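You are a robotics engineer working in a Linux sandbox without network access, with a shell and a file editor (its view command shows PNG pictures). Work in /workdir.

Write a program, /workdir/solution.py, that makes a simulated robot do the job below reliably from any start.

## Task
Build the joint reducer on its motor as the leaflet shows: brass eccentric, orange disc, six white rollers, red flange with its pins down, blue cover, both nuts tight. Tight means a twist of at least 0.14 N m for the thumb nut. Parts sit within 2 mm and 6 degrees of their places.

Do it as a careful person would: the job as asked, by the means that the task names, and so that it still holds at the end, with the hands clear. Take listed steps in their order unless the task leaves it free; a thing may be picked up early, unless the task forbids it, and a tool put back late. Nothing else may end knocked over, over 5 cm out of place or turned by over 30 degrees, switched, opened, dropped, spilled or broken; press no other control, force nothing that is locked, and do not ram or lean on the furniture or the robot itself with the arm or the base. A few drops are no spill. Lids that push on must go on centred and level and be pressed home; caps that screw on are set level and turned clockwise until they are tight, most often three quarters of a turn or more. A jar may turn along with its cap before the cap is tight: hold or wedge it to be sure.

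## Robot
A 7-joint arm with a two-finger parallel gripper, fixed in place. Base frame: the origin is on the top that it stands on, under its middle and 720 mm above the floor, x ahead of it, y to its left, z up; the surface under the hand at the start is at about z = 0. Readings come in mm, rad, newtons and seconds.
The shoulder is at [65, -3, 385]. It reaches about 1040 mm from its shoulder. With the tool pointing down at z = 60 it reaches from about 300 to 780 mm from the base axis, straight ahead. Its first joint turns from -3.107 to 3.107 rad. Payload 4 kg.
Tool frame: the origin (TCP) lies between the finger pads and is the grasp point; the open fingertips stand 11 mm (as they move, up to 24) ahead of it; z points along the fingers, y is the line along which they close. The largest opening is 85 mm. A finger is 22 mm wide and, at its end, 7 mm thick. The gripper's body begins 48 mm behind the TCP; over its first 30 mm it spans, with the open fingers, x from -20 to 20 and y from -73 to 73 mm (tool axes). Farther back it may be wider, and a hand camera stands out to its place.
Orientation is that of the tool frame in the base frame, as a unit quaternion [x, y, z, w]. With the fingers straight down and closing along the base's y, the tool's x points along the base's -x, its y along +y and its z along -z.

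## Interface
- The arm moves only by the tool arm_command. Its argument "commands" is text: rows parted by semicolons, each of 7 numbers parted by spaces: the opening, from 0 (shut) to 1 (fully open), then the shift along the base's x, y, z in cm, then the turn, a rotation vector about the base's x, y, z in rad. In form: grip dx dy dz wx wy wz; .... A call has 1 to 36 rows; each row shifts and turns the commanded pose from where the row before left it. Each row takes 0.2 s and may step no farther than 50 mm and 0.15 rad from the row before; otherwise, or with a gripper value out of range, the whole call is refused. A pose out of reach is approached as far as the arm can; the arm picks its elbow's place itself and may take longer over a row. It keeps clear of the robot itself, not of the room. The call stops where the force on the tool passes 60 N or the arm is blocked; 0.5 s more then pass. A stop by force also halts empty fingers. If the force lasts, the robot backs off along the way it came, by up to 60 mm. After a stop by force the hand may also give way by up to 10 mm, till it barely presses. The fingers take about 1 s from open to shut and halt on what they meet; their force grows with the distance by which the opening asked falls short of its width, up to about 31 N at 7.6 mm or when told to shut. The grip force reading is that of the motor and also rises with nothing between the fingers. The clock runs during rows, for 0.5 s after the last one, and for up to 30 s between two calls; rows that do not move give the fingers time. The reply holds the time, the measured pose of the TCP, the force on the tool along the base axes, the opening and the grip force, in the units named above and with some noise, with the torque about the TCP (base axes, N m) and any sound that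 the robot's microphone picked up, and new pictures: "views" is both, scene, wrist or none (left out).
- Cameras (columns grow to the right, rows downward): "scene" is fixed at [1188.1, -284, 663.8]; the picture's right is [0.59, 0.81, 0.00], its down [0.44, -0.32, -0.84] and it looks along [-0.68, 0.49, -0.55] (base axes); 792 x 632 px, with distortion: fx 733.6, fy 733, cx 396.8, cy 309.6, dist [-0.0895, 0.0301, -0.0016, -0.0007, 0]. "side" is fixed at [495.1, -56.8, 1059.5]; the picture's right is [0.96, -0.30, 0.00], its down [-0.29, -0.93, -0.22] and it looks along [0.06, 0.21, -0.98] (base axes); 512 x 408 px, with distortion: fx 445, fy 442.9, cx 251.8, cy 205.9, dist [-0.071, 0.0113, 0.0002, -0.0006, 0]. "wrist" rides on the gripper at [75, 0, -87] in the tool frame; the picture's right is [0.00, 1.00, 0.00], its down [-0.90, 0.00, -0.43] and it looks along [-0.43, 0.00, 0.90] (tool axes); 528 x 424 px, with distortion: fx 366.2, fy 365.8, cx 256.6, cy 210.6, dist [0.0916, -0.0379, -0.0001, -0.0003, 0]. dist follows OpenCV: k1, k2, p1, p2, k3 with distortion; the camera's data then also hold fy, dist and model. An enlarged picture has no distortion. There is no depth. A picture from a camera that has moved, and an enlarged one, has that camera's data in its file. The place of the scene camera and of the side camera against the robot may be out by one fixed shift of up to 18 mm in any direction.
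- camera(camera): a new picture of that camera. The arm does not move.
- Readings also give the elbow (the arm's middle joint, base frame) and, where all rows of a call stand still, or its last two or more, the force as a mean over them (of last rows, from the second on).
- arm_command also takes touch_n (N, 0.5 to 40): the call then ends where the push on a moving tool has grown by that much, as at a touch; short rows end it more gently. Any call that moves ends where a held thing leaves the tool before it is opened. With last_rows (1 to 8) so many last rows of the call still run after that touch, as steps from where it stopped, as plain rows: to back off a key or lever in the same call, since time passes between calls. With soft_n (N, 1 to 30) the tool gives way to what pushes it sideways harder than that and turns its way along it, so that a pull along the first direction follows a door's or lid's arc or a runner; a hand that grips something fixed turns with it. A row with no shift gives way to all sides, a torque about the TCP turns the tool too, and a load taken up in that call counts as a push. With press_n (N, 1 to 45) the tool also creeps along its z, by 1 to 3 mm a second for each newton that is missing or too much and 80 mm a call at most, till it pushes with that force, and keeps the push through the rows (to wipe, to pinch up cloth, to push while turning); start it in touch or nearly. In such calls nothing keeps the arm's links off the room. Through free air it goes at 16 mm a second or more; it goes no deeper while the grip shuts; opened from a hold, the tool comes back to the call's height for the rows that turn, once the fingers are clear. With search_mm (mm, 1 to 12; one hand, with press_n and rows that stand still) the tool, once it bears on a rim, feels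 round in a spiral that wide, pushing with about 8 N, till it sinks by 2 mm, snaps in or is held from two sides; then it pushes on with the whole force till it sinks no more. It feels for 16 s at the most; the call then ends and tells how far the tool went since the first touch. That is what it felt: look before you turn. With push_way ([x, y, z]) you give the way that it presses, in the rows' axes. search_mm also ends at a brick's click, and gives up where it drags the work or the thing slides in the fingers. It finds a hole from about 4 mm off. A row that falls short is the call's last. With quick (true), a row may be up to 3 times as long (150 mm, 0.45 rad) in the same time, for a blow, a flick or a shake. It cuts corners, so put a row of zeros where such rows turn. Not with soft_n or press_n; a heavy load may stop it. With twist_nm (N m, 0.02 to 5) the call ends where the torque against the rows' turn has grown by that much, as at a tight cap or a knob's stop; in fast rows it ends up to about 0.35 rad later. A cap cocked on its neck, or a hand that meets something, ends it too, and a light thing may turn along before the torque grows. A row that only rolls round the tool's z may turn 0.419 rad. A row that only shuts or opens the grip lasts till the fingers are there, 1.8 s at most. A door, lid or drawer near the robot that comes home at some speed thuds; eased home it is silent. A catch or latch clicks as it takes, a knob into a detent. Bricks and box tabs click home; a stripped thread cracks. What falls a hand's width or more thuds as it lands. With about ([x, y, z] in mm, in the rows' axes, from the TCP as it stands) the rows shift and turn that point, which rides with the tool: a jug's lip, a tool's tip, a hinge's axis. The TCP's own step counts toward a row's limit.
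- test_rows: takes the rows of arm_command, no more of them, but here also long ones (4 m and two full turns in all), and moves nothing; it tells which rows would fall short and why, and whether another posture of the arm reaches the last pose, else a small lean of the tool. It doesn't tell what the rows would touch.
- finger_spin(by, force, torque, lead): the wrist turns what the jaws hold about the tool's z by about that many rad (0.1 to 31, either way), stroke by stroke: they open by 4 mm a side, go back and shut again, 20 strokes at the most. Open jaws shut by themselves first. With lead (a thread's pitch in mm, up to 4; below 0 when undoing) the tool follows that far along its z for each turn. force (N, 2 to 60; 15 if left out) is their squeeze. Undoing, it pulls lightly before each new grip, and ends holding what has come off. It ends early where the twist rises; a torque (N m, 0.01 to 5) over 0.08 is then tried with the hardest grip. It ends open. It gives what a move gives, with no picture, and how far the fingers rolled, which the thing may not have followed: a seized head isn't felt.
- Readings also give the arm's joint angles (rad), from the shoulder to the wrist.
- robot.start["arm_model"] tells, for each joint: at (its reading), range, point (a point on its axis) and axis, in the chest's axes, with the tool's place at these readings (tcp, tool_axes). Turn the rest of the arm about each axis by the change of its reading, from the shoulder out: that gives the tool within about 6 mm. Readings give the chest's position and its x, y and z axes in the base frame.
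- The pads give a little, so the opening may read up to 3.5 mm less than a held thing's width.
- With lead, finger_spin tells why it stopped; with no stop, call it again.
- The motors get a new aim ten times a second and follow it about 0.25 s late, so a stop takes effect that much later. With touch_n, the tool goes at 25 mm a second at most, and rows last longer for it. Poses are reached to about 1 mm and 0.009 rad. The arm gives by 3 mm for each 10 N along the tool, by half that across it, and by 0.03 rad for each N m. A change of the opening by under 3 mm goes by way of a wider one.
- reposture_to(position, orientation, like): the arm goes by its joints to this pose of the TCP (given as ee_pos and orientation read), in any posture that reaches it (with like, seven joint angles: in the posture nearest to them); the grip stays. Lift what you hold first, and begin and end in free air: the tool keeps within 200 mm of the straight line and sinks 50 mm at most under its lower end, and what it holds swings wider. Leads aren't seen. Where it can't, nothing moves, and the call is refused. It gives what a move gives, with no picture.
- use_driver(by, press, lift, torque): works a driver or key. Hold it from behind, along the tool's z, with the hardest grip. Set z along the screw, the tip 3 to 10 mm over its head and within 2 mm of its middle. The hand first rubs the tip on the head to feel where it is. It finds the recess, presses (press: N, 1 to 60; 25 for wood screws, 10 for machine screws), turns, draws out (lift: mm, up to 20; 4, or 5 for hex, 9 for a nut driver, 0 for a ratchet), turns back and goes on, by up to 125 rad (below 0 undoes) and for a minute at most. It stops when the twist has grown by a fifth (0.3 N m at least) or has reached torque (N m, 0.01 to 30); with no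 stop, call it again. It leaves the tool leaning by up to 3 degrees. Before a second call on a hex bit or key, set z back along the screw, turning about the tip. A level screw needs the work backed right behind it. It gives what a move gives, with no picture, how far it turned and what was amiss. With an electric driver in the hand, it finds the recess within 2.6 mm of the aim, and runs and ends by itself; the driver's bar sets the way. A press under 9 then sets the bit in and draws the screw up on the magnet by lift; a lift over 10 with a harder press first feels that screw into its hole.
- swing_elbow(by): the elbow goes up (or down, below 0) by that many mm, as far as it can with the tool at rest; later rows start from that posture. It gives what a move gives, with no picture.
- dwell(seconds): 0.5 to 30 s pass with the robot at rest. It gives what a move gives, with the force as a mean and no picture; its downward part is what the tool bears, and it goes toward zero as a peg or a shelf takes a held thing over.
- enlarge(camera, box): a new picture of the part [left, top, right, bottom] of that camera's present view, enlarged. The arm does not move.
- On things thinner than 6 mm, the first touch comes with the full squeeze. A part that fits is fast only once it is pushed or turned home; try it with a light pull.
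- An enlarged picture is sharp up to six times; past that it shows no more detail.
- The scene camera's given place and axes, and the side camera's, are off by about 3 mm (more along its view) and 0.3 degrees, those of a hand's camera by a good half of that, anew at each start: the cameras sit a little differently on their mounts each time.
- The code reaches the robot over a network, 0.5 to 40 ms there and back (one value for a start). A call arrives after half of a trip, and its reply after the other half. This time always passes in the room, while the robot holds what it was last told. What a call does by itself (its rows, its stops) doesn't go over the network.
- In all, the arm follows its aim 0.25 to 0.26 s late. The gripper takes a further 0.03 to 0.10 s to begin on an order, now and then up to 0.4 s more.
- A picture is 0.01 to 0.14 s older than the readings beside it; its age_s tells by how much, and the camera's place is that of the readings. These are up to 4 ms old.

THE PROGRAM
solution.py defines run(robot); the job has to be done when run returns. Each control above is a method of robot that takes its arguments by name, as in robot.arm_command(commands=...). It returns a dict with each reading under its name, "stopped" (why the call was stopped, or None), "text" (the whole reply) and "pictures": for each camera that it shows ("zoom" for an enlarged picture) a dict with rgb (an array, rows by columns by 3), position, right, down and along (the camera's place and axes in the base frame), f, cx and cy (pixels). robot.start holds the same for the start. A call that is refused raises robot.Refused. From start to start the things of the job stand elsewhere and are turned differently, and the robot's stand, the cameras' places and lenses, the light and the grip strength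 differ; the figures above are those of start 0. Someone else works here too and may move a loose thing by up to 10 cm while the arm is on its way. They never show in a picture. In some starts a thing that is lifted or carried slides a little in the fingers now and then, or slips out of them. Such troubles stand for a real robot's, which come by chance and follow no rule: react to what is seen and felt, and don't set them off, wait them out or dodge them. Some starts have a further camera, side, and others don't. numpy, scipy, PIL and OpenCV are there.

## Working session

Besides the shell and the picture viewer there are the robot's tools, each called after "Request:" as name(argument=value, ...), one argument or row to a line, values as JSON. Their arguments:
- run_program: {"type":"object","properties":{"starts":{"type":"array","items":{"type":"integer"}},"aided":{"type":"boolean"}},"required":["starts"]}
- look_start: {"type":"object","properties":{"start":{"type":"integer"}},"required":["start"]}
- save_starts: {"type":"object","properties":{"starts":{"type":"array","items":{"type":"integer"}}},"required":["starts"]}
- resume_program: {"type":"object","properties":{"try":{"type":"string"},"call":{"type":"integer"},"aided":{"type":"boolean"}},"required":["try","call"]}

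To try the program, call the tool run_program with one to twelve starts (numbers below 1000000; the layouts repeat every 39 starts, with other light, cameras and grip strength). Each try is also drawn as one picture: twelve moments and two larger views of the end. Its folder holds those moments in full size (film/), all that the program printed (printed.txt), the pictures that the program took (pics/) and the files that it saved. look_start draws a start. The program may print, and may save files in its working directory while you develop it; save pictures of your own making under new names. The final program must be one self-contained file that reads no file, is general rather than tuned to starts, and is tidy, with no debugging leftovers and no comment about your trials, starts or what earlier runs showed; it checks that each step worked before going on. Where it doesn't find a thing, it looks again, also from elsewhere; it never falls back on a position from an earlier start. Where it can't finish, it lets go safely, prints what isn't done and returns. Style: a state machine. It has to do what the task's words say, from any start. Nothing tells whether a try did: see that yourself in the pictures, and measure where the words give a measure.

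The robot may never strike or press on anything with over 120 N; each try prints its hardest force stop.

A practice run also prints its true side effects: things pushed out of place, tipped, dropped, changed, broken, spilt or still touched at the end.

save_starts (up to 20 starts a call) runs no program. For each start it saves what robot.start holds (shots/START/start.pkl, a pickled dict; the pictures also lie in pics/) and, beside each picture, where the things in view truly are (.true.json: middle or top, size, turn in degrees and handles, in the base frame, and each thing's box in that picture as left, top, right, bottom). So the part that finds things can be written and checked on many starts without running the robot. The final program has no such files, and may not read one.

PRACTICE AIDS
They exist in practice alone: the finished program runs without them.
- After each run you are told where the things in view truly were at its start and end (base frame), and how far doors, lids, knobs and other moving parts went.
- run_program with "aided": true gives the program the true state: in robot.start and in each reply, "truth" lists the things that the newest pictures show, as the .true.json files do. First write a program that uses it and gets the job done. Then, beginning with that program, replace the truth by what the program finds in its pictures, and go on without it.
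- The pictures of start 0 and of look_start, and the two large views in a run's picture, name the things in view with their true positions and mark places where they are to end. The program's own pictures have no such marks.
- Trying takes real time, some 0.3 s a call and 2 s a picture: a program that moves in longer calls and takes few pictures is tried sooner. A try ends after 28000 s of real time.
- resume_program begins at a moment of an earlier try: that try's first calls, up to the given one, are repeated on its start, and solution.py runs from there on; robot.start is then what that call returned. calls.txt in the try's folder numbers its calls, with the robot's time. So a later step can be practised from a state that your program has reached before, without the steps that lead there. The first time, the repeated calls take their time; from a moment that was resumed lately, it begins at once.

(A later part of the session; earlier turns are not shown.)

```bash
cd /workdir && cat src/a_base.py src/b_arm.py
```

```text
"""Builds the joint reducer on its motor: eccentric, disc, six rollers, flange, cover, two thumb nuts.

Lengths are in mm and angles in rad, in the robot's base frame unless said otherwise.
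"""
from dataclasses import dataclass, field, replace
from functools import cached_property, lru_cache
from itertools import product

import cv2
import numpy as np
from scipy import ndimage, optimize
from scipy.spatial.transform import Rotation

TAU = 2 * np.pi
UP = np.array([0.0, 0.0, 1.0])


class Trouble(Exception):
    """A step did not work out; the state machine decides what to do about it."""


# ---------------------------------------------------------------- geometry

def unit(v):
    v = np.asarray(v, float)
    return v / np.maximum(np.linalg.norm(v, axis=-1, keepdims=True), 1e-9)


def wrap(angle, period=TAU):
    return (angle + period / 2) % period - period / 2


def turn(vector):
    return cv2.Rodrigues(np.asarray(vector, float))[0]


def turn_z(angle):
    return turn(UP * angle)


def turn_of(matrix):
    return Rotation.from_matrix(matrix).as_rotvec()


def flat(angle):
    """The level unit vector at this azimuth."""
    return np.array([np.cos(angle), np.sin(angle), 0.0])


def azimuth(v):
    return np.arctan2(v[1], v[0])


def angle_between(a, b):
    return np.arctan2(np.linalg.norm(np.cross(a, b)), np.dot(a, b))


def swing(a, b):
    """The shortest turn, as a rotation vector, that takes direction a to b."""
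    axis = np.cross(a, b)
    if np.linalg.norm(axis) < 1e-9:
        axis = np.cross(a, flat(1.0))
    return unit(axis) * angle_between(a, b)


def apart(a, b):
    """The level distance between two points."""
    return np.hypot(a[0] - b[0], a[1] - b[1])


def at_height(point, z):
    return np.array([point[0], point[1], z], float)


@dataclass(frozen=True)
class Pose:
    p: np.ndarray
    R: np.ndarray = field(default_factory=lambda: np.eye(3))

    def __matmul__(self, other):
        if isinstance(other, Pose):
            return Pose(self.p + self.R @ other.p, self.R @ other.R)
        return self.p + np.asarray(other, float) @ self.R.T

    def inverse(self):
        return Pose(-self.R.T @ self.p, self.R.T)

    def shifted(self, by):
        return Pose(self.p + by, self.R)

    def turned(self, vector):
        return Pose(self.p, turn(vector) @ self.R)

    @property
    def axis(self):
        return self.R[:, 2]

    @property
    def yaw(self):
        """The turn about the vertical that is left once the z axis is swung to the vertical."""
        vertical = UP if self.axis[2] >= 0 else -UP
        return azimuth(turn(swing(self.axis, vertical)) @ self.R[:, 0])


def nudged(pose, change):
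    """The pose after a small shift and turn, both in the base frame."""
    return Pose(pose.p + change[:3], turn(change[3:6]) @ pose.R)


# ---------------------------------------------------------------- arm

UPPER_ARM, FOREARM, HAND_LENGTH = 420.8, 314.4, 309.5
FULL_OPENING = 85.0
CAMERA_SLANT = 0.4447
CAMERA_IN_TOOL = Pose(np.array([75.0, 0.0, -87.0]), turn([0, -CAMERA_SLANT, 0]) @ turn_z(np.pi / 2))
STILL = (np.zeros(3), np.zeros(3))


def tool_turn(heading, lean=0.0):
    """Fingers down with the camera's side toward heading; lean swings the fingertips that way too."""
    return turn_z(heading) @ turn([0, -lean, 0]) @ np.diag([1.0, -1.0, -1.0])


def lean_and_heading(pose):
    lean = swing(-UP, pose.axis)
    return lean, azimuth(turn(-lean) @ pose.R[:, 0])


def stated_camera(picture):
    axes = np.column_stack([picture["right"], picture["down"], picture["along"]])
    return Pose(np.array(picture["position"], float), Rotation.from_matrix(axes).as_matrix())


class Arm:
    """Moves the tool and keeps the latest readings, brought in line with the places given for the hand camera."""

    def __init__(self, robot):
        self.robot = robot
        self.bias = np.zeros(6)
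        self.note(robot.start)
        true = stated_camera(robot.start["pictures"]["wrist"]) @ CAMERA_IN_TOOL.inverse()
        self.bias = np.concatenate([true.p - self.pose.p, turn_of(true.R @ self.pose.R.T)])
        self.note(robot.start)
        self.aim = self.pose
        self.shoulder = np.array(robot.start["chest position"]) + at_height(robot.start["arm_model"]["point"][0], 0)
        self.opening = FULL_OPENING

    def note(self, reply):
        read = Pose(np.array(reply["ee_pos"], float), Rotation.from_quat(reply["orientation"]).as_matrix())
        self.pose = nudged(read, self.bias)
        self.force = np.array(reply["force"], float)
        self.width = reply["gripper_width"]
        self.joints = np.array(reply["joint angles"])
        return reply

    def bearing(self, point):
        return azimuth(point - self.shoulder)

    def posture(self, pose):
        """With the elbow up: the wrist's distance from the shoulder, its bend forward and aside, and its roll."""
        span = pose.p - HAND_LENGTH * pose.axis - self.shoulder
        reach = np.linalg.norm(span)
        cosine = (FOREARM ** 2 + reach ** 2 - UPPER_ARM ** 2) / (2 * FOREARM * reach)
        normal = flat(azimuth(span) + np.pi / 2)
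        forearm = turn(normal * np.arccos(np.clip(cosine, -1, 1))) @ span / reach
        bend = swing(forearm, pose.axis)
        forward, aside = bend @ normal, np.cross(normal, bend) @ forearm
        hinge = unit(bend) if forward > 0.1 else normal
        return reach, forward, aside, np.arctan2(np.cross(hinge, pose.R[:, 1]) @ pose.axis, -hinge @ pose.R[:, 1])

    def ease(self, pose):
        """How far a pose is from the arm's limits: 1 is comfortable, below 0 is to be avoided."""
        reach, forward, aside, roll = self.posture(pose)
        unbent = (forward - 0.12) / 0.4
        if reach > 620 and abs(aside) < 0.2 and forward > -0.4:
            unbent = max(unbent, 0.3)
        return min(1.0, unbent, (729 - reach) / 30, (reach - 255) / 40, (1.95 - np.hypot(forward, aside)) / 0.2,
                   (apart(pose.p - HAND_LENGTH * pose.axis, self.shoulder) - 130) / 60, (2.7 - abs(roll)) / 0.5)

    def path(self, start, goal, step=45.0, arc=False):
        """Poses from start to goal, straight or in an arc round the base; the tool rolls the way its joint allows."""
        (lean, heading), (last_lean, last_heading) = lean_and_heading(start), lean_and_heading(goal)
        bearing, last_bearing = self.bearing(start.p), self.bearing(goal.p)
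        sweep = wrap(last_bearing - bearing)
        roll = wrap(last_heading - heading)
        if abs(roll) > 0.5:
            roll = wrap(last_heading - last_bearing) - wrap(heading - bearing) + sweep
        radius, last_radius = apart(start.p, self.shoulder), apart(goal.p, self.shoulder)
        length = np.linalg.norm(goal.p - start.p) + arc * 0.3 * abs(sweep) * max(radius, last_radius)
        count = int(max(1, np.ceil(length / step), np.ceil((abs(roll) + np.linalg.norm(last_lean - lean)) / 0.14)))
        poses = []
        for t in np.arange(1, count + 1) / count:
            point = start.p + t * (goal.p - start.p)
            if arc:
                point = at_height(self.shoulder + (radius + t * (last_radius - radius)) * flat(bearing + t * sweep), point[2])
            poses.append(Pose(point, turn(lean + t * (last_lean - lean)) @ tool_turn(heading + t * roll)))
        return poses

    def send(self, rows, **options):
        """Runs rows of (shift, turn) with the present opening; returns why they were stopped, or None."""
        grip = self.opening / FULL_OPENING
        text = "; ".join(" ".join(f"{x:.5f}" for x in (grip, *np.divide(shift, 10), *spin)) for shift, spin in rows)
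        stopped = self.note(self.robot.arm_command(commands=text, **options))["stopped"]
        for shift, spin in rows:
            self.aim = self.aim.shifted(shift).turned(spin)
        if stopped or self.off(self.aim, 6.0, 0.04):
            self.aim = self.pose
        return stopped

    def off(self, pose, distance, angle):
        return np.linalg.norm(pose.p - self.pose.p) > distance or np.linalg.norm(turn_of(pose.R @ self.pose.R.T)) > angle

    def follow(self, poses, **options):
        rows = [(b.p - a.p, turn_of(b.R @ a.R.T)) for a, b in zip([self.aim, *poses], poses)]
        for i in range(0, len(rows), 36):
            stopped = self.send(rows[i:i + 36], **options)
            if stopped:
                return stopped
        return None

    def move(self, goal, step=45.0, **options):
        return self.follow(self.path(self.aim, goal, step), **options)

    def correct(self, goal, step=10.0, **options):
        """Moves by what the readings say is missing."""
        return self.move(Pose(self.aim.p + goal.p - self.pose.p, goal.R @ self.pose.R.T @ self.aim.R), step, **options)

    def grip(self, opening):
        self.opening = float(np.clip(opening, 0, FULL_OPENING))
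        self.send([STILL])
        return self.width

    def twisted(self):
        """Whether the elbow or the wrist has swung out of the usual posture."""
        return self.joints[5] < -0.5 or abs(self.joints[4]) > 2.0 or abs(self.joints[6]) > 2.9

    def reposture(self, pose):
        like = [-self.bearing(pose.p), 0.8, 0.0, 1.5, 0.0, 0.8, 0.0]
        self.note(self.robot.reposture_to(position=pose.p.tolist(), like=like,
                                          orientation=Rotation.from_matrix(pose.R).as_quat().tolist()))
        self.aim = self.pose
```

```bash
cd /workdir && cat src/c_shapes.py
```

```text
# ---------------------------------------------------------------- shapes

SKIN = 0.05


def slab(starts, runs, low, high):
    """The shares of the runs at which they enter and leave the span from low to high."""
    runs = np.where(runs == 0, 1e-9, runs)
    a, b = (low + SKIN - starts) / runs, (high - SKIN - starts) / runs
    return np.maximum(np.minimum(a, b), 0), np.minimum(np.maximum(a, b), 1)


@dataclass(frozen=True)
class Drum:
    """An upright cylinder with chamfered rims."""
    radius: float
    low: float
    high: float
    chamfer: float = 0.0
    x: float = 0.0
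    y: float = 0.0

    def distance(self, points):
        out = np.hypot(points[..., 0] - self.x, points[..., 1] - self.y) - self.radius
        over = np.maximum(points[..., 2] - self.high, self.low - points[..., 2])
        inside = np.maximum(np.maximum(out, over), (out + over + self.chamfer) * 0.7071)
        return np.where((out > 0) & (over > 0), np.maximum(np.hypot(out, over), inside), inside)

    def crosses(self, starts, runs):
        """Which of the lines from the starts along the runs pass through it; both are given axis by axis."""
        x, y, crossing = starts[0] - self.x, starts[1] - self.y, False
        square = runs[0] ** 2 + runs[1] ** 2 + 1e-9
        nearest = -(x * runs[0] + y * runs[1]) / square
        for narrower, shorter in {(self.chamfer, 0.0), (0.0, self.chamfer)}:
            half = np.sqrt(np.maximum(nearest ** 2 + ((self.radius - narrower - SKIN) ** 2 - x * x - y * y) / square, 0))
            enter, leave = slab(starts[2], runs[2], self.low + shorter, self.high - shorter)
            crossing |= np.maximum(enter, nearest - half) < np.minimum(leave, nearest + half)
        return crossing

    def edges(self, eye):
        c = self.chamfer
        rims = {(self.radius, self.high - c), (self.radius - c, self.high), (self.radius, self.low + c),
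                (self.radius - c, self.low)}
        found = [ring(radius, z, self.x, self.y) for radius, z in sorted(rims)]
        middle = np.array([self.x, self.y, 0.0])
        if apart(eye, middle) > 1.5 * self.radius:
            for side in (-1, 1):
                foot = middle + self.radius * flat(azimuth(eye - middle) + side * np.arccos(self.radius / apart(eye, middle)))
                found.append(line(foot + UP * (self.low + c), foot + UP * (self.high - c)))
        return found

    def surface(self, spacing):
        rim = [self.radius * flat(a) for a in spaced(0, TAU * self.radius, spacing) / self.radius]
        return np.array([point + (self.x, self.y, z) for point in rim for z in spaced(self.low, self.high, spacing)])


@dataclass(frozen=True)
class Block:
    """A box between two corners, tilted about x."""
    low: tuple
    high: tuple
    tilt: float = 0.0

    def distance(self, points):
        if self.tilt:
            points = points @ turn([self.tilt, 0, 0])
        x, y, z = (np.maximum(points[..., k] - self.high[k], self.low[k] - points[..., k]) for k in range(3))
        outside = np.sqrt(np.maximum(x, 0) ** 2 + np.maximum(y, 0) ** 2 + np.maximum(z, 0) ** 2)
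        return outside + np.minimum(np.maximum(np.maximum(x, y), z), 0)

    def crosses(self, starts, runs):
        if self.tilt:
            starts, runs = turn([-self.tilt, 0, 0]) @ starts, turn([-self.tilt, 0, 0]) @ runs
        enter, leave = slab(starts, runs, np.array(self.low)[:, None], np.array(self.high)[:, None])
        return enter.max(axis=0) < leave.min(axis=0)

    def edges(self, eye):
        corners = [np.where(np.unravel_index(i, (2, 2, 2)), self.high, self.low) for i in range(8)]
        return [line(corners[i], corners[i | bit]) for i in range(8) for bit in (1, 2, 4) if not i & bit]

    def surface(self, spacing):
        grid = np.array(list(product(*(spaced(a, b, spacing) for a, b in zip(self.low, self.high)))))
        grid = grid @ turn([-self.tilt, 0, 0])
        return grid[self.distance(grid) > -1e-6]


def spaced(start, end, spacing):
    return np.linspace(start, end, int(np.ceil((end - start) / spacing)) + 1)


def ring(radius, z, x=0.0, y=0.0, start=0.0, end=TAU):
    """An edge is an array of samples: a point, then the step along the edge that the sample stands for."""
    count = int(np.clip(radius * (end - start) / 0.9, 8, 72))
    angles = start + (np.arange(count) + 0.5) * (end - start) / count
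    cos, sin, step = np.cos(angles), np.sin(angles), radius * (end - start) / count
    return np.column_stack([x + radius * cos, y + radius * sin, 0 * cos + z, -step * sin, step * cos, 0 * cos])


def line(a, b):
    a, b = np.array(a, float), np.array(b, float)
    count = int(np.clip(np.linalg.norm(b - a) / 0.9, 2, 24))
    points = a + np.outer((np.arange(count) + 0.5) / count, b - a)
    return np.hstack([points, np.tile((b - a) / count, (count, 1))])


@dataclass(frozen=True, eq=False)
class Shape:
    """Solids that hide and obstruct, and further edges such as those of holes."""
    name: str
    solids: tuple
    marks: tuple = ()
    outlined: int = None

    def distance(self, points):
        return np.min([solid.distance(points) for solid in self.solids], axis=0)

    def edges(self, eye):
        return np.vstack([*self.marks, *(edge for solid in self.solids[:self.outlined] for edge in solid.edges(eye))])

    @cached_property
    def surface(self):
        return np.vstack([solid.surface(4.0 if isinstance(solid, Drum) else 40.0) for solid in self.solids])

    @cached_property
    def size(self):
        """The radius of the ball round its origin that holds it."""
        return np.linalg.norm(self.surface, axis=1).max()


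@dataclass(frozen=True, eq=False)
class Part(Shape):
    """A shape to be fitted: the fingers take its band and reach depth below the band's top."""
    band: Drum = None
    depth: float = 0.0
    fold: int = 24
    reversible: bool = False
    lobed: bool = False

    def turns(self):
        """The turns about its axis that leave it the same."""
        return [Pose(np.zeros(3), turn_z(k * TAU / self.fold)) for k in range(self.fold)]


@dataclass(eq=False)
class Thing:
    shape: Shape
    pose: Pose
    score: float = 1.0
    evidence: float = 0.0

    def distance(self, points, beyond=np.inf):
        """The points' distances from it; those that are sure to exceed beyond are given as that."""
        near = (points - self.pose.p) ** 2 @ np.ones(3) < (self.shape.size + beyond) ** 2
        distances = np.full(points.shape[:-1], beyond)
        if near.any():
            distances[near] = self.shape.distance(self.pose.inverse() @ points[near])
        return distances

    def crosses(self, starts, runs):
        """Which of the lines from the starts along the runs pass through it."""
        starts, runs = (self.pose.inverse() @ starts).T, (runs @ self.pose.R).T
        nearest = starts - runs * np.clip((starts * runs).sum(axis=0) / (runs ** 2).sum(axis=0), -1, 0)
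        if not np.any((nearest ** 2).sum(axis=0) < self.shape.size ** 2):
            return False
        return np.any([solid.crosses(starts, runs) for solid in self.shape.solids], axis=0)


def circle_of(count, radius):
    return [tuple(radius * flat(k * TAU / count)[:2]) for k in range(count)]


def d_outline(radius, across, z, x=0.0):
    """The edge of a circle with a flat toward +x."""
    angle = np.arccos(across / radius)
    end = radius * np.sin(angle)
    return ring(radius, z, x, 0, angle, TAU - angle), line((x + across, -end, z), (x + across, end, z))


def lobed_outline(z):
    angles = np.linspace(0, TAU, 101)
    radii = 25.4 + 2.54 * np.cos(5 * angles) - 0.16 * np.cos(10 * angles)
    corners = np.column_stack([radii * np.cos(angles), radii * np.sin(angles), 0 * angles + z])
    return np.hstack([(corners[1:] + corners[:-1]) / 2, np.diff(corners, axis=0)])


def printed_frame(half, low, high):
    """The lower edge and the sides of an oblong on a leaflet's face."""
    corners = Pose(1.5 * UP, turn([LEAFLET_SLOPE, 0, 0])) @ [(-half, high, 0), (-half, low, 0), (half, low, 0), (half, high, 0)]
    return [line(a, b) for a, b in zip(corners, corners[1:])]


# The motor's frame lies on the bench under its shaft, with x along the two studs, toward the shaft's flat.
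PLATE_TOP, PIN_CIRCLE, THROW = 72.0, 33.0, 2.5
PIN_HEIGHT, STUD_HEIGHT, SHAFT_HEIGHT = 28.0, 37.5, 18.8
MOTOR = Shape("motor", (
    Drum(41.85, 64.3, PLATE_TOP), Block((-54.1, -49, 0), (54.1, 49, 8.2)),
    *(Drum(2.97, 69, PLATE_TOP + (PIN_HEIGHT if k % 3 else STUD_HEIGHT), 1.35 if k % 3 else 1.0, *at)
      for k, at in enumerate(circle_of(6, PIN_CIRCLE))),
    *(Drum(4.15, 7, 11.6, 0, x, y) for x in (-46, 46) for y in (-41, 41)),
    Drum(3.95, 69, PLATE_TOP + SHAFT_HEIGHT, 1.0), Block((-29, -29, 8), (29, 29, 64))), outlined=12)
SHAFT_END = Shape("shaft", (Drum(2.5, 80, PLATE_TOP + SHAFT_HEIGHT - 0.1),),
                  (*d_outline(2.95, 2.0, PLATE_TOP + SHAFT_HEIGHT), *d_outline(3.95, 3.0, PLATE_TOP + SHAFT_HEIGHT - 1)), 0)

LOBE_CONTACT = 8.6

# A part's frame lies at its middle, with z up as it is to be fitted.
ECCENTRIC = Part("eccentric", (Drum(8.97, -6, 6, 0.7),), (*d_outline(4.95, 3.97, 6, THROW), *d_outline(4.95, 3.97, -6, THROW)),
                 band=Drum(8.97, -6, 6), depth=8.0, fold=1, reversible=True)
DISC = Part("disc", (Drum(23, -5, 4.4), *(Drum(10, -5, 4.4, 0, *at) for at in circle_of(5, 18))),
            (lobed_outline(4.5), ring(9.58, 5), *(ring(5.8, 5, *at) for at in circle_of(5, 18))), 0,
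            band=Drum(26.9, -5, 5, x=THROW), depth=8.0, fold=5, reversible=True, lobed=True)
ROLLER = Part("roller", (Drum(6.97, -10, 10, 0.6),), tuple(ring(radius, end * z) for radius, z in ((3.8, 10), (3.2, 9.4)) for end in (-1, 1)),
              band=Drum(6.97, -10, 10), depth=7.0, reversible=True)
FLANGE = Part("flange", (Drum(22.45, -10.6, -4.6), Drum(10, -6, 19.5, 0.8),
                         *(Drum(2.95, -19.5, -10, 0.8, *at) for at in circle_of(5, 18))),
              band=Drum(10, -4, 19.5), depth=13.0, fold=5)
COVER = Part("cover", (Drum(40.85, -9, -3.3), Drum(16.3, -3.4, 9)),
             (ring(11.5, 9), *(ring(3.9, -3.3, *at) for at in circle_of(6, 33.2))),
             band=Drum(16.3, -3, 9), depth=9.5, fold=6)
NUT = Part("nut", (Drum(12.1, 3.1, 13), Drum(6.95, -13, 4, 0.5)), (ring(3.6, -13),), band=Drum(12.1, 3.1, 13), depth=8.0)

# A leaflet's frame lies at the middle of its lower edge; the space behind it counts as taken.
BOARD_TOP, LEAFLET_SLOPE = 9.0, np.radians(60.4)
LEAFLET = Shape("leaflet", (Block((-210, 0, -150), (210, 305, 0.7), LEAFLET_SLOPE), Block((-450, 230, 0), (450, 400, 700))),
                (*printed_frame(210, 0, 303), *printed_frame(201.8, 8.2, 270)), 0)
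PEG_BOARD = Shape("peg board", (Block((-58, -70, 0), (58, 70, BOARD_TOP)),))
DISC_HOLDER = Shape("disc holder", (Block((-38, -70, 0), (38, 70, BOARD_TOP)), Drum(12, 0, 17, 0, 0, 31), Drum(12, 0, 17, 0, 0, -31)),
                    outlined=1)
CLUTTER = Shape("clutter", (Drum(16, 0, 35),))
PEDESTAL = Shape("pedestal", (Block((-97, -124, 65), (129, 219, 102)), Drum(112, 0, 66), Drum(52, 100, 440, 0, 60, 0),
                              Drum(45, 100, 900, 0, -42, 170)))


def fingertip(opening):
    """How far the fingertips stand ahead of the tool's origin."""
    return np.sqrt(57.5 ** 2 - (opening / 2 - 5.7) ** 2) - 33.5


@lru_cache
def hand_shape(opening):
    tip, face = fingertip(opening), opening / 2
    finger = [(11, face, face + 7.5, tip - 38, tip), (7, face, face + 13.5, tip - 38, tip - 6.5),
              (14, face + 1, face + 18, tip - 50, tip - 38), (14, face + 1, face + 31, tip - 60, tip - 45),
              (20, 8, min(74, 58 + face), -90, tip - 60)]
    blocks = [Block((-half, min(side * inner, side * outer), back), (half, max(side * inner, side * outer), front))
              for half, inner, outer, back, front in finger for side in (-1, 1)]
    return Shape("hand", (*blocks, Drum(41, -190, -85), Block((30, -25, -122), (97, 25, -82)), Drum(48, -350, -170),
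                          Block((30, -50, -175), (77, 50, -138)), Block((-55, -20, -130), (-30, 20, -85))))


@lru_cache
def hand_points(opening):
    """Points on the hand, and the margin that each is to keep: little at the fingertips, more farther up."""
    points = np.vstack([solid.surface(4.0 if i < 4 else 8.0 if i < 8 else 17.0 if i < 12 else 26.0)
                        for i, solid in enumerate(hand_shape(opening).solids)])
    points = points[hand_shape(opening).distance(points) > -0.5]
    return points, np.interp(fingertip(opening) - points[:, 2], (25, 60, 150), (0, 2, 8))
```

```bash
cd /workdir && cat src/d_vision.py
```

```text
# ---------------------------------------------------------------- fitting shapes to pictures

CHANCE = 0.25


class View:
    """A picture without distortion, with its camera."""

    def __init__(self, picture, mount_error=Pose(np.zeros(3)), blinds=()):
        self.f, self.middle = picture["f"], np.array([picture["cx"], picture["cy"]])
        self.rgb = np.ascontiguousarray(picture["rgb"])
        if "dist" in picture:
            lens = [np.array([[self.f, 0, picture["cx"]], [0, fy, picture["cy"]], [0, 0, 1]])
                    for fy in (picture["fy"], self.f)]
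            maps = cv2.initUndistortRectifyMap(lens[0], np.array(picture["dist"]), None, lens[1],
                                               self.rgb.shape[1::-1], cv2.CV_32FC1)
            self.rgb = cv2.remap(self.rgb, *maps, cv2.INTER_CUBIC, borderMode=cv2.BORDER_REPLICATE)
        self.stated = stated_camera(picture)
        self.camera = self.stated @ mount_error
        self.blinds = list(blinds)
        self.size = np.array(self.rgb.shape[1::-1])
        self.smooth = cv2.GaussianBlur(self.rgb.astype(np.float32) + 24, (0, 0), 0.7)
        self.fields = {}
        self.grain = max(0.0025, float(np.percentile(self.gradients()[2][::3, ::3], 35)))

    def project(self, points, camera=None):
        local = (camera or self.camera).inverse() @ points
        return self.middle + self.f * local[..., :2] / np.maximum(local[..., 2:], 1.0)

    def rays(self, pixels):
        offsets = (np.asarray(pixels, float) - self.middle) / self.f
        return np.concatenate([offsets, np.ones_like(offsets[..., :1])], axis=-1) @ self.camera.R.T

    def on_level(self, pixels, z):
        rays = self.rays(pixels)
        return self.camera.p + rays * (z - self.camera.p[2]) / np.minimum(rays[..., 2:], -1e-3)

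    def scale(self, point):
        """Pixels per mm at this point."""
        return self.f / max((point - self.camera.p) @ self.camera.axis, 1.0)

    def shows(self, points, border=3):
        pixels = self.project(points)
        return np.all((pixels >= border) & (pixels < self.size - border), axis=-1)

    def hidden(self, points, things):
        """Which of these points lie behind one of the things."""
        runs, behind = 0.88 * (self.camera.p - points), np.zeros(len(points), bool)
        for thing in things:
            behind |= thing.crosses(points, runs)
        return behind

    def gradients(self):
        """The colour gradient's doubled-angle parts and its strength, against the brightness around it."""
        level = 8 * cv2.blur(self.smooth.mean(axis=2), (7, 7))[..., None]
        dx, dy = cv2.Sobel(self.smooth, cv2.CV_32F, 1, 0) / level, cv2.Sobel(self.smooth, cv2.CV_32F, 0, 1) / level
        a, b = (dx * dx - dy * dy).mean(axis=2), 2 * (dx * dy).mean(axis=2)
        return a, b, np.sqrt((dx * dx + dy * dy).mean(axis=2))

    def edge_field(self, spread):
        """For each pixel the direction of the edges near it, as a doubled angle, of length 1 on a clear edge."""
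        spread = round(spread * 2) / 2
        if spread not in self.fields:
            a, b, strength = self.gradients()
            power = cv2.morphologyEx(strength, cv2.MORPH_TOPHAT, np.ones((9, 9))) ** 2
            clear = power / (power + (4 * self.grain) ** 2 + 0.25 * cv2.dilate(power, np.ones((5, 5))))
            field_ = np.dstack([a, b]) * (clear / (strength ** 2 + 1e-12))[..., None]
            self.fields[spread] = 1.25 * cv2.GaussianBlur(field_, (0, 0), spread) * np.hypot(1, spread / 1.5) if spread else 1.25 * field_
        return self.fields[spread]

    @cached_property
    def tint(self):
        """For each pixel its redness and yellowness, against the picture's commonest colour."""
        tint = -np.diff(np.log(np.maximum(self.smooth - 16, 1)), axis=2)
        return tint - np.median(tint[::4, ::4], axis=(0, 1))

    @cached_property
    def segments(self):
        """The straight edges, in brightness or in colour, as pairs of pixels."""
        images = (self.rgb.mean(axis=2), 128 + 250 * cv2.GaussianBlur(self.tint.sum(axis=2), (0, 0), 1.0))
        found = [cv2.createLineSegmentDetector().detect(np.uint8(np.clip(image, 0, 255)))[0] for image in images]
        return np.vstack([np.zeros((0, 2, 2))] + [lines.reshape(-1, 2, 2) for lines in found if lines is not None])

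    def outline(self, thing, others=()):
        """The thing's edge samples that this view should show: points in its own frame, pixels, normals, weights."""
        edges = thing.shape.edges(thing.pose.inverse() @ self.camera.p)
        edges = edges[self.shows(thing.pose @ edges[:, :3])]
        edges = edges[~self.hidden(thing.pose @ edges[:, :3], [thing, *others, *self.blinds])]
        pixels = self.project(thing.pose @ edges[:, :3])
        along = self.project(thing.pose @ (edges[:, :3] + 0.01 * edges[:, 3:])) - pixels
        weights = np.linalg.norm(along, axis=1) / (0.01 * self.scale(thing.pose.p))
        return edges[:, :3], pixels, unit(along)[:, ::-1] * (1, -1), np.minimum(weights, 2.0)

    def agreement(self, pixels, normals, spread=0.0):
        """How well the picture's edges run as the samples say, from -1 to 1; pixels may have a leading axis."""
        found = sample(self.edge_field(spread), pixels)
        x, y = normals[..., 0], normals[..., 1]
        return found[..., 0] * (x * x - y * y) + found[..., 1] * 2 * x * y

    def nearest_edges(self, pixels, normals, reach):
        """For each sample, how far along its normal the most likely edge lies, and how sure that is."""
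        steps = np.arange(-np.ceil(reach) - 1.5, np.ceil(reach) + 1.6, 0.5)
        across = pixels[:, None] + steps[:, None] * normals[:, None]
        sideways = (normals[:, ::-1] * (1, -1))[:, None]
        profile = sum(sample(self.smooth, across + k * sideways, cv2.BORDER_REPLICATE) for k in (-1.3, 0, 1.3)) / 3
        slope = np.sqrt(((profile[:, 2:] - profile[:, :-2]) ** 2).mean(axis=2)) / profile.mean(axis=(1, 2))[:, None]
        before, here, after = slope[:, :-2], slope[:, 1:-1], slope[:, 2:]
        merit = np.where((here >= before) & (here > after), np.sqrt(here) * np.exp(-(steps[2:-2] / reach) ** 2), 0)
        peak = np.arange(len(pixels)), merit.argmax(axis=1)
        bend = np.minimum(before[peak] - 2 * here[peak] + after[peak], -1e-9)
        offsets = steps[2:-2][peak[1]] + np.clip(0.25 * (before[peak] - after[peak]) / bend, -0.25, 0.25)
        return offsets, (merit[peak] > 0) * here[peak] ** 2 / (here[peak] ** 2 + (5 * self.grain) ** 2)


def sample(image, pixels, border=cv2.BORDER_CONSTANT):
    grid = np.asarray(pixels, np.float32).reshape(-1, pixels.shape[-2], 2)
    found = cv2.remap(image, grid, None, cv2.INTER_LINEAR, borderMode=border)
    return found.reshape(pixels.shape[:-1] + image.shape[2:])


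def refine(thing, views, slack, others=(), reaches=(2.0, 1.2, 0.8, 0.5, 0.4), frame=np.eye(3)):
    """Fits the thing's pose to the edges in the views; slack is how far it may shift and turn along frame's axes."""
    basis = (np.kron(np.eye(2), frame) * slack)[:, np.flatnonzero(slack)]
    change, probes = np.zeros(basis.shape[1]), np.eye(basis.shape[1])
    for reach in reaches:
        pose = nudged(thing.pose, basis @ change)
        errors, slopes, weights = [], [], []
        for view in views:
            points, pixels, normals, lengths = view.outline(Thing(thing.shape, pose), others)
            if len(points) > 5:
                scale = view.scale(pose @ points.mean(axis=0))
                offsets, sure = view.nearest_edges(pixels, normals, max(1.5, reach * scale))
                moved = np.array([view.project(nudged(thing.pose, basis @ (change + 0.01 * probe)) @ points) for probe in probes])
                errors.append(-offsets / scale)
                slopes.append(((moved - pixels) * normals).sum(axis=2).T / (0.01 * scale))
                weights.append(lengths * sure)
        if not errors:
            return Thing(thing.shape, thing.pose, 0.0)
        errors, slopes, weights, step = np.concatenate(errors), np.vstack(slopes), np.concatenate(weights), 0 * change
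        for _ in range(6):
            pull = 0.25 * weights / ((0.3 * reach) ** 2 + (errors + slopes @ step) ** 2)
            step = -np.linalg.solve(slopes.T @ (pull[:, None] * slopes) + probes, slopes.T @ (pull * errors) + change)
        change = change + step
    return rated(Thing(thing.shape, nudged(thing.pose, basis @ change)), views, others)


def rated(thing, views, others=()):
    """The thing with the share of its outline that the views bear out, and the length of it beyond chance."""
    total, length = 0.0, 8.0
    for view in views:
        _, pixels, normals, weights = view.outline(thing, others)
        if len(pixels):
            near = pixels + np.array([-0.7, 0, 0.7])[:, None, None] * normals
            total += view.agreement(near, normals).max(axis=0) @ weights
            length += weights.sum()
    return Thing(thing.shape, thing.pose, total / length, total - CHANCE * length)


def slide(thing, view, reach, step, others=()):
    """The thing at the level shift, up to reach, where its outline fits the view best."""
    points, pixels, normals, weights = view.outline(thing, others)
    if len(pixels) < 10:
        return Thing(thing.shape, thing.pose, 0.0)
    shifts, anchor = level_shifts(reach, step), thing.pose @ points.mean(axis=0)
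    moves = view.project(anchor + shifts) - view.project(anchor)
    scores = view.agreement(pixels + moves[:, None], normals, 0.5 * step * view.scale(anchor)) @ weights / (weights.sum() + 8)
    return Thing(thing.shape, thing.pose.shifted(shifts[scores.argmax()]), scores.max(), (scores.max() - CHANCE) * weights.sum())


@lru_cache
def level_shifts(reach, step):
    ticks = np.arange(-np.ceil(reach / step), np.ceil(reach / step) + 1) * step
    return np.array([(x, y, 0.0) for x in ticks for y in ticks if np.hypot(x, y) <= reach + step / 2])


def best(things):
    return max(things, key=lambda thing: thing.score)


def likeliest(things, count):
    return sorted(things, key=lambda thing: -thing.evidence)[:count]
```

```bash
cd /workdir && cat src/e_find.py
```

```text
# ---------------------------------------------------------------- finding things in pictures

def motor_guesses(view, count=3):
    """Places where the picture has a dark patch of the motor's size in lighter surroundings, the likeliest first."""
    tone = np.log(view.smooth.max(axis=2) - 16)
    pixels = np.dstack(np.meshgrid(np.arange(0, view.size[0], 2.0), np.arange(0, view.size[1], 2.0)))
    places = view.on_level(pixels, 60.0)
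    scale = view.f / np.maximum((places - view.camera.p) @ view.camera.axis, 50.0)[..., None]

    def around(radius):
        return np.array([sample(tone, pixels + scale * radius * flat(k * TAU / 20)[:2], cv2.BORDER_REPLICATE) for k in range(20)])

    merit = (np.percentile(np.maximum(around(56), around(72)), 10, axis=0)
             - np.percentile(np.vstack([around(13), around(26)]), 65, axis=0))
    merit[(np.linalg.norm(places, axis=2) > 950) | (PEDESTAL.distance(places) < 80)] = -np.inf
    guesses = []
    for _ in range(count):
        guesses.append(at_height(places[np.unravel_index(merit.argmax(), merit.shape)], 0))
        merit[np.linalg.norm(places - guesses[-1], axis=2) < 130] = -np.inf
    return guesses


def fit_motor(view, place):
    rough = best(slide(Thing(MOTOR, Pose(place, turn_z(yaw))), view, 25, 2.0) for yaw in np.radians(np.arange(0, 180, 4)))
    return best(refine(Thing(MOTOR, rough.pose.turned(UP * k * TAU / 6)), [view], (5, 5, 3, 0, 0, 0.1),
                       reaches=(4, 3, 2, 1.2, 0.8, 0.5)) for k in range(3))


def calibrate(sightings):
    """The motor's pose and the hand camera's mounting error that best explain (view, motor's pose in it) pairs."""
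    probes = np.array([[40, 0, 95], [-20, 35, 95], [-20, -35, 95], [0, 0, 10.0]])
    first = Pose(at_height(sightings[-1][1].p, 0), turn_z(sightings[-1][1].yaw))

    def unpack(x):
        return nudged(first, np.array([x[0], x[1], 0, 0, 0, x[2]])), Pose(x[3:6], turn(x[6:]))

    def misses(x):
        motor, error = unpack(x)
        seen = [(view.project(motor @ probes, view.stated @ error) - view.project(pose @ probes)) / view.f
                for view, pose in sightings]
        return np.concatenate([np.ravel(seen) / 0.0007, x[3:6] / (1.5, 1.5, 2.5), x[6:] / 0.003])

    return unpack(optimize.least_squares(misses, np.zeros(9), x_scale=[1, 1, 0.01, 1, 1, 1] + [0.003] * 3, loss="soft_l1").x)


def find_oblongs(shape, corners, views, known, count, least, suits=lambda pose: True):
    """Up to count things of this shape, tried with each (corner, its edge's azimuth) at the end of a straight edge."""
    poses, level = [], corners[0][0][2]
    for view in views:
        ends = view.on_level(view.segments, level)
        ends = ends[np.linalg.norm(ends[:, 0] - ends[:, 1], axis=1) > 40]
        for a, b in ends[~view.hidden(ends.mean(axis=1) + 3 * UP, known + view.blinds)]:
            for (start, end), (corner, direction) in product(((a, b), (b, a)), corners):
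                turned = turn_z(azimuth(end - start) - direction)
                poses.append(Pose(start - turned @ corner, turned))
    poses = list(filter(suits, poses))
    if not poses:
        return []
    edges = shape.edges(1000 * UP)
    edges = edges[edges[:, 2] >= level - 0.1]
    points, ahead = (np.array([pose @ (edges[:, :3] + k * unit(edges[:, 3:])) for pose in poses]) for k in (0, 1))
    lengthwise = abs(unit(edges[:, 3:])[:, 0]) > 0.9
    sides = np.column_stack([lengthwise, ~lengthwise]).astype(float)
    support, shown = 0.0, 8.0
    for view in views:
        pixels, inside = view.project(points), view.shows(points)
        normals = unit(view.project(ahead) - pixels)[..., ::-1] * (1, -1)
        support, shown = support + (view.agreement(pixels, normals, 2.0) * inside) @ sides, shown + inside @ sides
    scores, found = (support / shown).min(axis=1), []
    for k in np.argsort(-scores)[:60]:
        if len(found) < count and scores[k] > least and all(
                thing.distance(poses[k].p[None] + 5 * UP, 50.0)[0] > 30 for thing in known + found):
            thing = refine(Thing(shape, poses[k]), views, (3, 3, 0, 0, 0, 0.03), known, reaches=(4, 2.5, 1.5, 1.0))
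            found += [thing] * int(thing.score > 0.55)
    return found


def find_fixtures(views, motor, known):
    """The leaflets, which face the motor, and the two boards."""
    found = find_oblongs(LEAFLET, [((-210, 0, 1.5), 0), ((210, 0, 1.5), np.pi)], views, known, 2, 0.24,
                         lambda pose: (pose.inverse() @ motor.pose.p)[1] < -70)
    for board in (PEG_BOARD, DISC_HOLDER):
        x, y, z = board.solids[0].high
        corners = [((-x, -y, z), 0), ((-x, -y, z), np.pi / 2), ((x, -y, z), np.pi), ((x, -y, z), np.pi / 2)]
        found += find_oblongs(board, corners, views, known + found, 1, 0.42)
    return found


def closed_outlines(view):
    """For each pixel, how fully edges enclose it at the distance of a small part's outline."""
    scale = view.scale(view.on_level(view.size / 2, 15.0))
    field_, shares = view.edge_field(0.5), []
    for angle in np.arange(16) * TAU / 16:
        across = field_ @ np.float32([np.cos(2 * angle), np.sin(2 * angle)])
        ends = np.round(np.outer((5.5, 14.0), flat(angle)[:2]) * scale).astype(int)
        reach = abs(ends).max()
        spoke = cv2.line(np.zeros((2 * reach + 1,) * 2, np.uint8), *(tuple(map(int, end + reach)) for end in ends), 1)
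        shares.append(cv2.dilate(across, spoke, borderValue=0))
    return cv2.GaussianBlur(np.sort(shares, axis=0)[:11].mean(axis=0), (0, 0), 1.5 * scale)


HUES = {FLANGE: (-25, 25), DISC: (30, 63), ECCENTRIC: (64, 115), COVER: (-165, -105)}
PALE = (ROLLER, NUT)


def clues(view):
    """Pixels where a part may be, as (strength, pixel, shapes that it may have)."""
    scale, found = view.scale(view.on_level(view.size / 2, 15.0)), []
    hue = np.degrees(np.arctan2(view.tint[..., 1], view.tint[..., 0]))
    vivid = np.linalg.norm(view.tint, axis=2) > 0.33
    for shape, (low, high) in HUES.items():
        patch = cv2.morphologyEx(np.uint8(vivid & (hue > low) & (hue < high)), cv2.MORPH_OPEN, np.ones((3, 3)))
        _, _, boxes, middles = cv2.connectedComponentsWithStats(cv2.morphologyEx(patch, cv2.MORPH_CLOSE, np.ones((7, 7))))
        for box, middle in zip(boxes[1:], middles[1:]):
            share = box[4] / (shape.size * scale) ** 2
            if 0.45 < share < 5:
                found.append((1 + shape.size / 10 + min(share, 2) / 4, middle, (shape,)))
    closed = closed_outlines(view)
    for y, x in np.argwhere((closed == cv2.dilate(closed, np.ones((int(14 * scale),) * 2))) & (closed > 0.44)):
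        found.append((closed[y, x], np.array([x, y], float), PALE))
    return found


def attitudes(shape, tilts):
    """The turns in which a part is looked for, at these tilts in degrees."""
    for tilt in np.radians([tilt for tilt in tilts if tilt <= 90 or not shape.reversible]):
        for heading in np.linspace(0, TAU, max(1, round(20 * np.sin(tilt))), endpoint=False):
            yield turn_z(heading) @ turn([0, tilt, 0])


def identify(shapes, view, pixel, levels, views, others, tilts=(0, 30, 52, 72, 90, 120, 150, 180)):
    """The part, resting on one of the levels, that best explains what the view shows at the pixel, and the views do."""
    guesses = []
    for shape, level in product(shapes, levels):
        reach = 4 + 0.25 * shape.size
        spins = [Pose(np.zeros(3), turn_z(a)) for a in np.arange(0, TAU / shape.fold, 3 / shape.size)]
        step, slid = max(0.8, reach / 9), []
        for turned in attitudes(shape, tilts):
            heights = shape.surface @ turned[2]
            middle = view.on_level(pixel, level - heights.min() + 0.3 * heights.max())
            pose = Pose(at_height(middle, level - heights.min()), turned)
            slid += [slide(Thing(shape, pose @ spin), view, reach, step, others) for spin in spins[:None if abs(turned[2, 2]) > 0.99 else 1]]
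        upright = [thing for thing in slid if abs(thing.pose.axis[2]) > 0.99]
        guesses += likeliest(upright, 2)
        for thing in likeliest([thing for thing in slid if thing not in upright], 3):
            guesses.append(best(slide(Thing(shape, thing.pose @ spin), view, 3, step, others) for spin in spins[::2]))
    fits = []
    for thing in guesses:
        tilt = 0.15 * (abs(thing.pose.axis[2]) < 0.99)
        fit = refine(thing, views, (2, 2, 1.5, tilt, tilt, 0.15), others)
        fit.evidence *= 0.9 if tilt else 1.0
        fits.append(fit)
    return likeliest(fits, 1)[0]


def in_the_way(place, views, things):
    """Those of the things that may hide something near the place from the views."""
    sights = np.vstack([place + np.outer(np.arange(0, 200, 20), unit(view.camera.p - place)) for view in views])
    return [thing for thing in things if thing.distance(sights, 60.0).min() < 55]


def levels_near(place, things):
    """The heights on which something at this place may rest."""
    columns = np.array([at_height(place + 7 * k * flat(a), 0) for k, a in [(0, 0)] + [(1, a) for a in np.arange(6) * TAU / 6]])
    heights = np.arange(0.5, 24)
    points = columns[:, None] + np.outer(heights, UP)
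    solid = np.any([np.zeros(points.shape[:2], bool)] + [thing.distance(points, 1.0) < 0 for thing in things], axis=0)
    return sorted({float(top) for top in (solid * (heights + 0.5)).max(axis=1) if top < 22})


def find_parts(views, known):
    """The parts that the views show on the bench beside the known things, and clutter where it is something else."""
    found, tried = [], []
    for strength, view, pixel, shapes in sorted(((strength, view, pixel, shapes) for view in views for strength, pixel, shapes in clues(view)),
                                                key=lambda clue: -clue[0]):
        place = view.on_level(pixel, 22.0)
        sight = np.array([view.on_level(pixel, z) for z in range(6, 45, 3)])
        fixtures = [thing for thing in known if not isinstance(thing.shape, Part)]
        alike = [thing for thing in known + found if thing not in fixtures and (shapes is PALE or thing.shape in shapes)]
        if (view.hidden(place[None], fixtures + view.blinds)[0] or any(thing.distance(sight, 9.0).min() < 2 for thing in alike)
                or sum(apart(place, other) < 12 for other, kind in tried if kind == shapes) >= 2):
            continue
        tried.append((place, shapes))
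        showing = [other for other in views if other is not view and other.shows(place, 12)
                   and not other.hidden(place[None], fixtures + other.blinds)[0]]
        showing = [view] + sorted(showing, key=lambda other: -unit(other.camera.p - place)[2])[:3]
        others = in_the_way(place, showing, known + found)
        levels = levels_near(place, others) or [0.0]
        thing = identify(shapes, view, pixel, levels, showing, others, (0, 180))
        if thing.score < 0.6 or thing.pose.axis[2] < 0:
            thing = identify(shapes, view, pixel, levels, showing, others)
        thing.strength = strength
        found.append(thing) if thing.score > 0.3 else None
    return found
```

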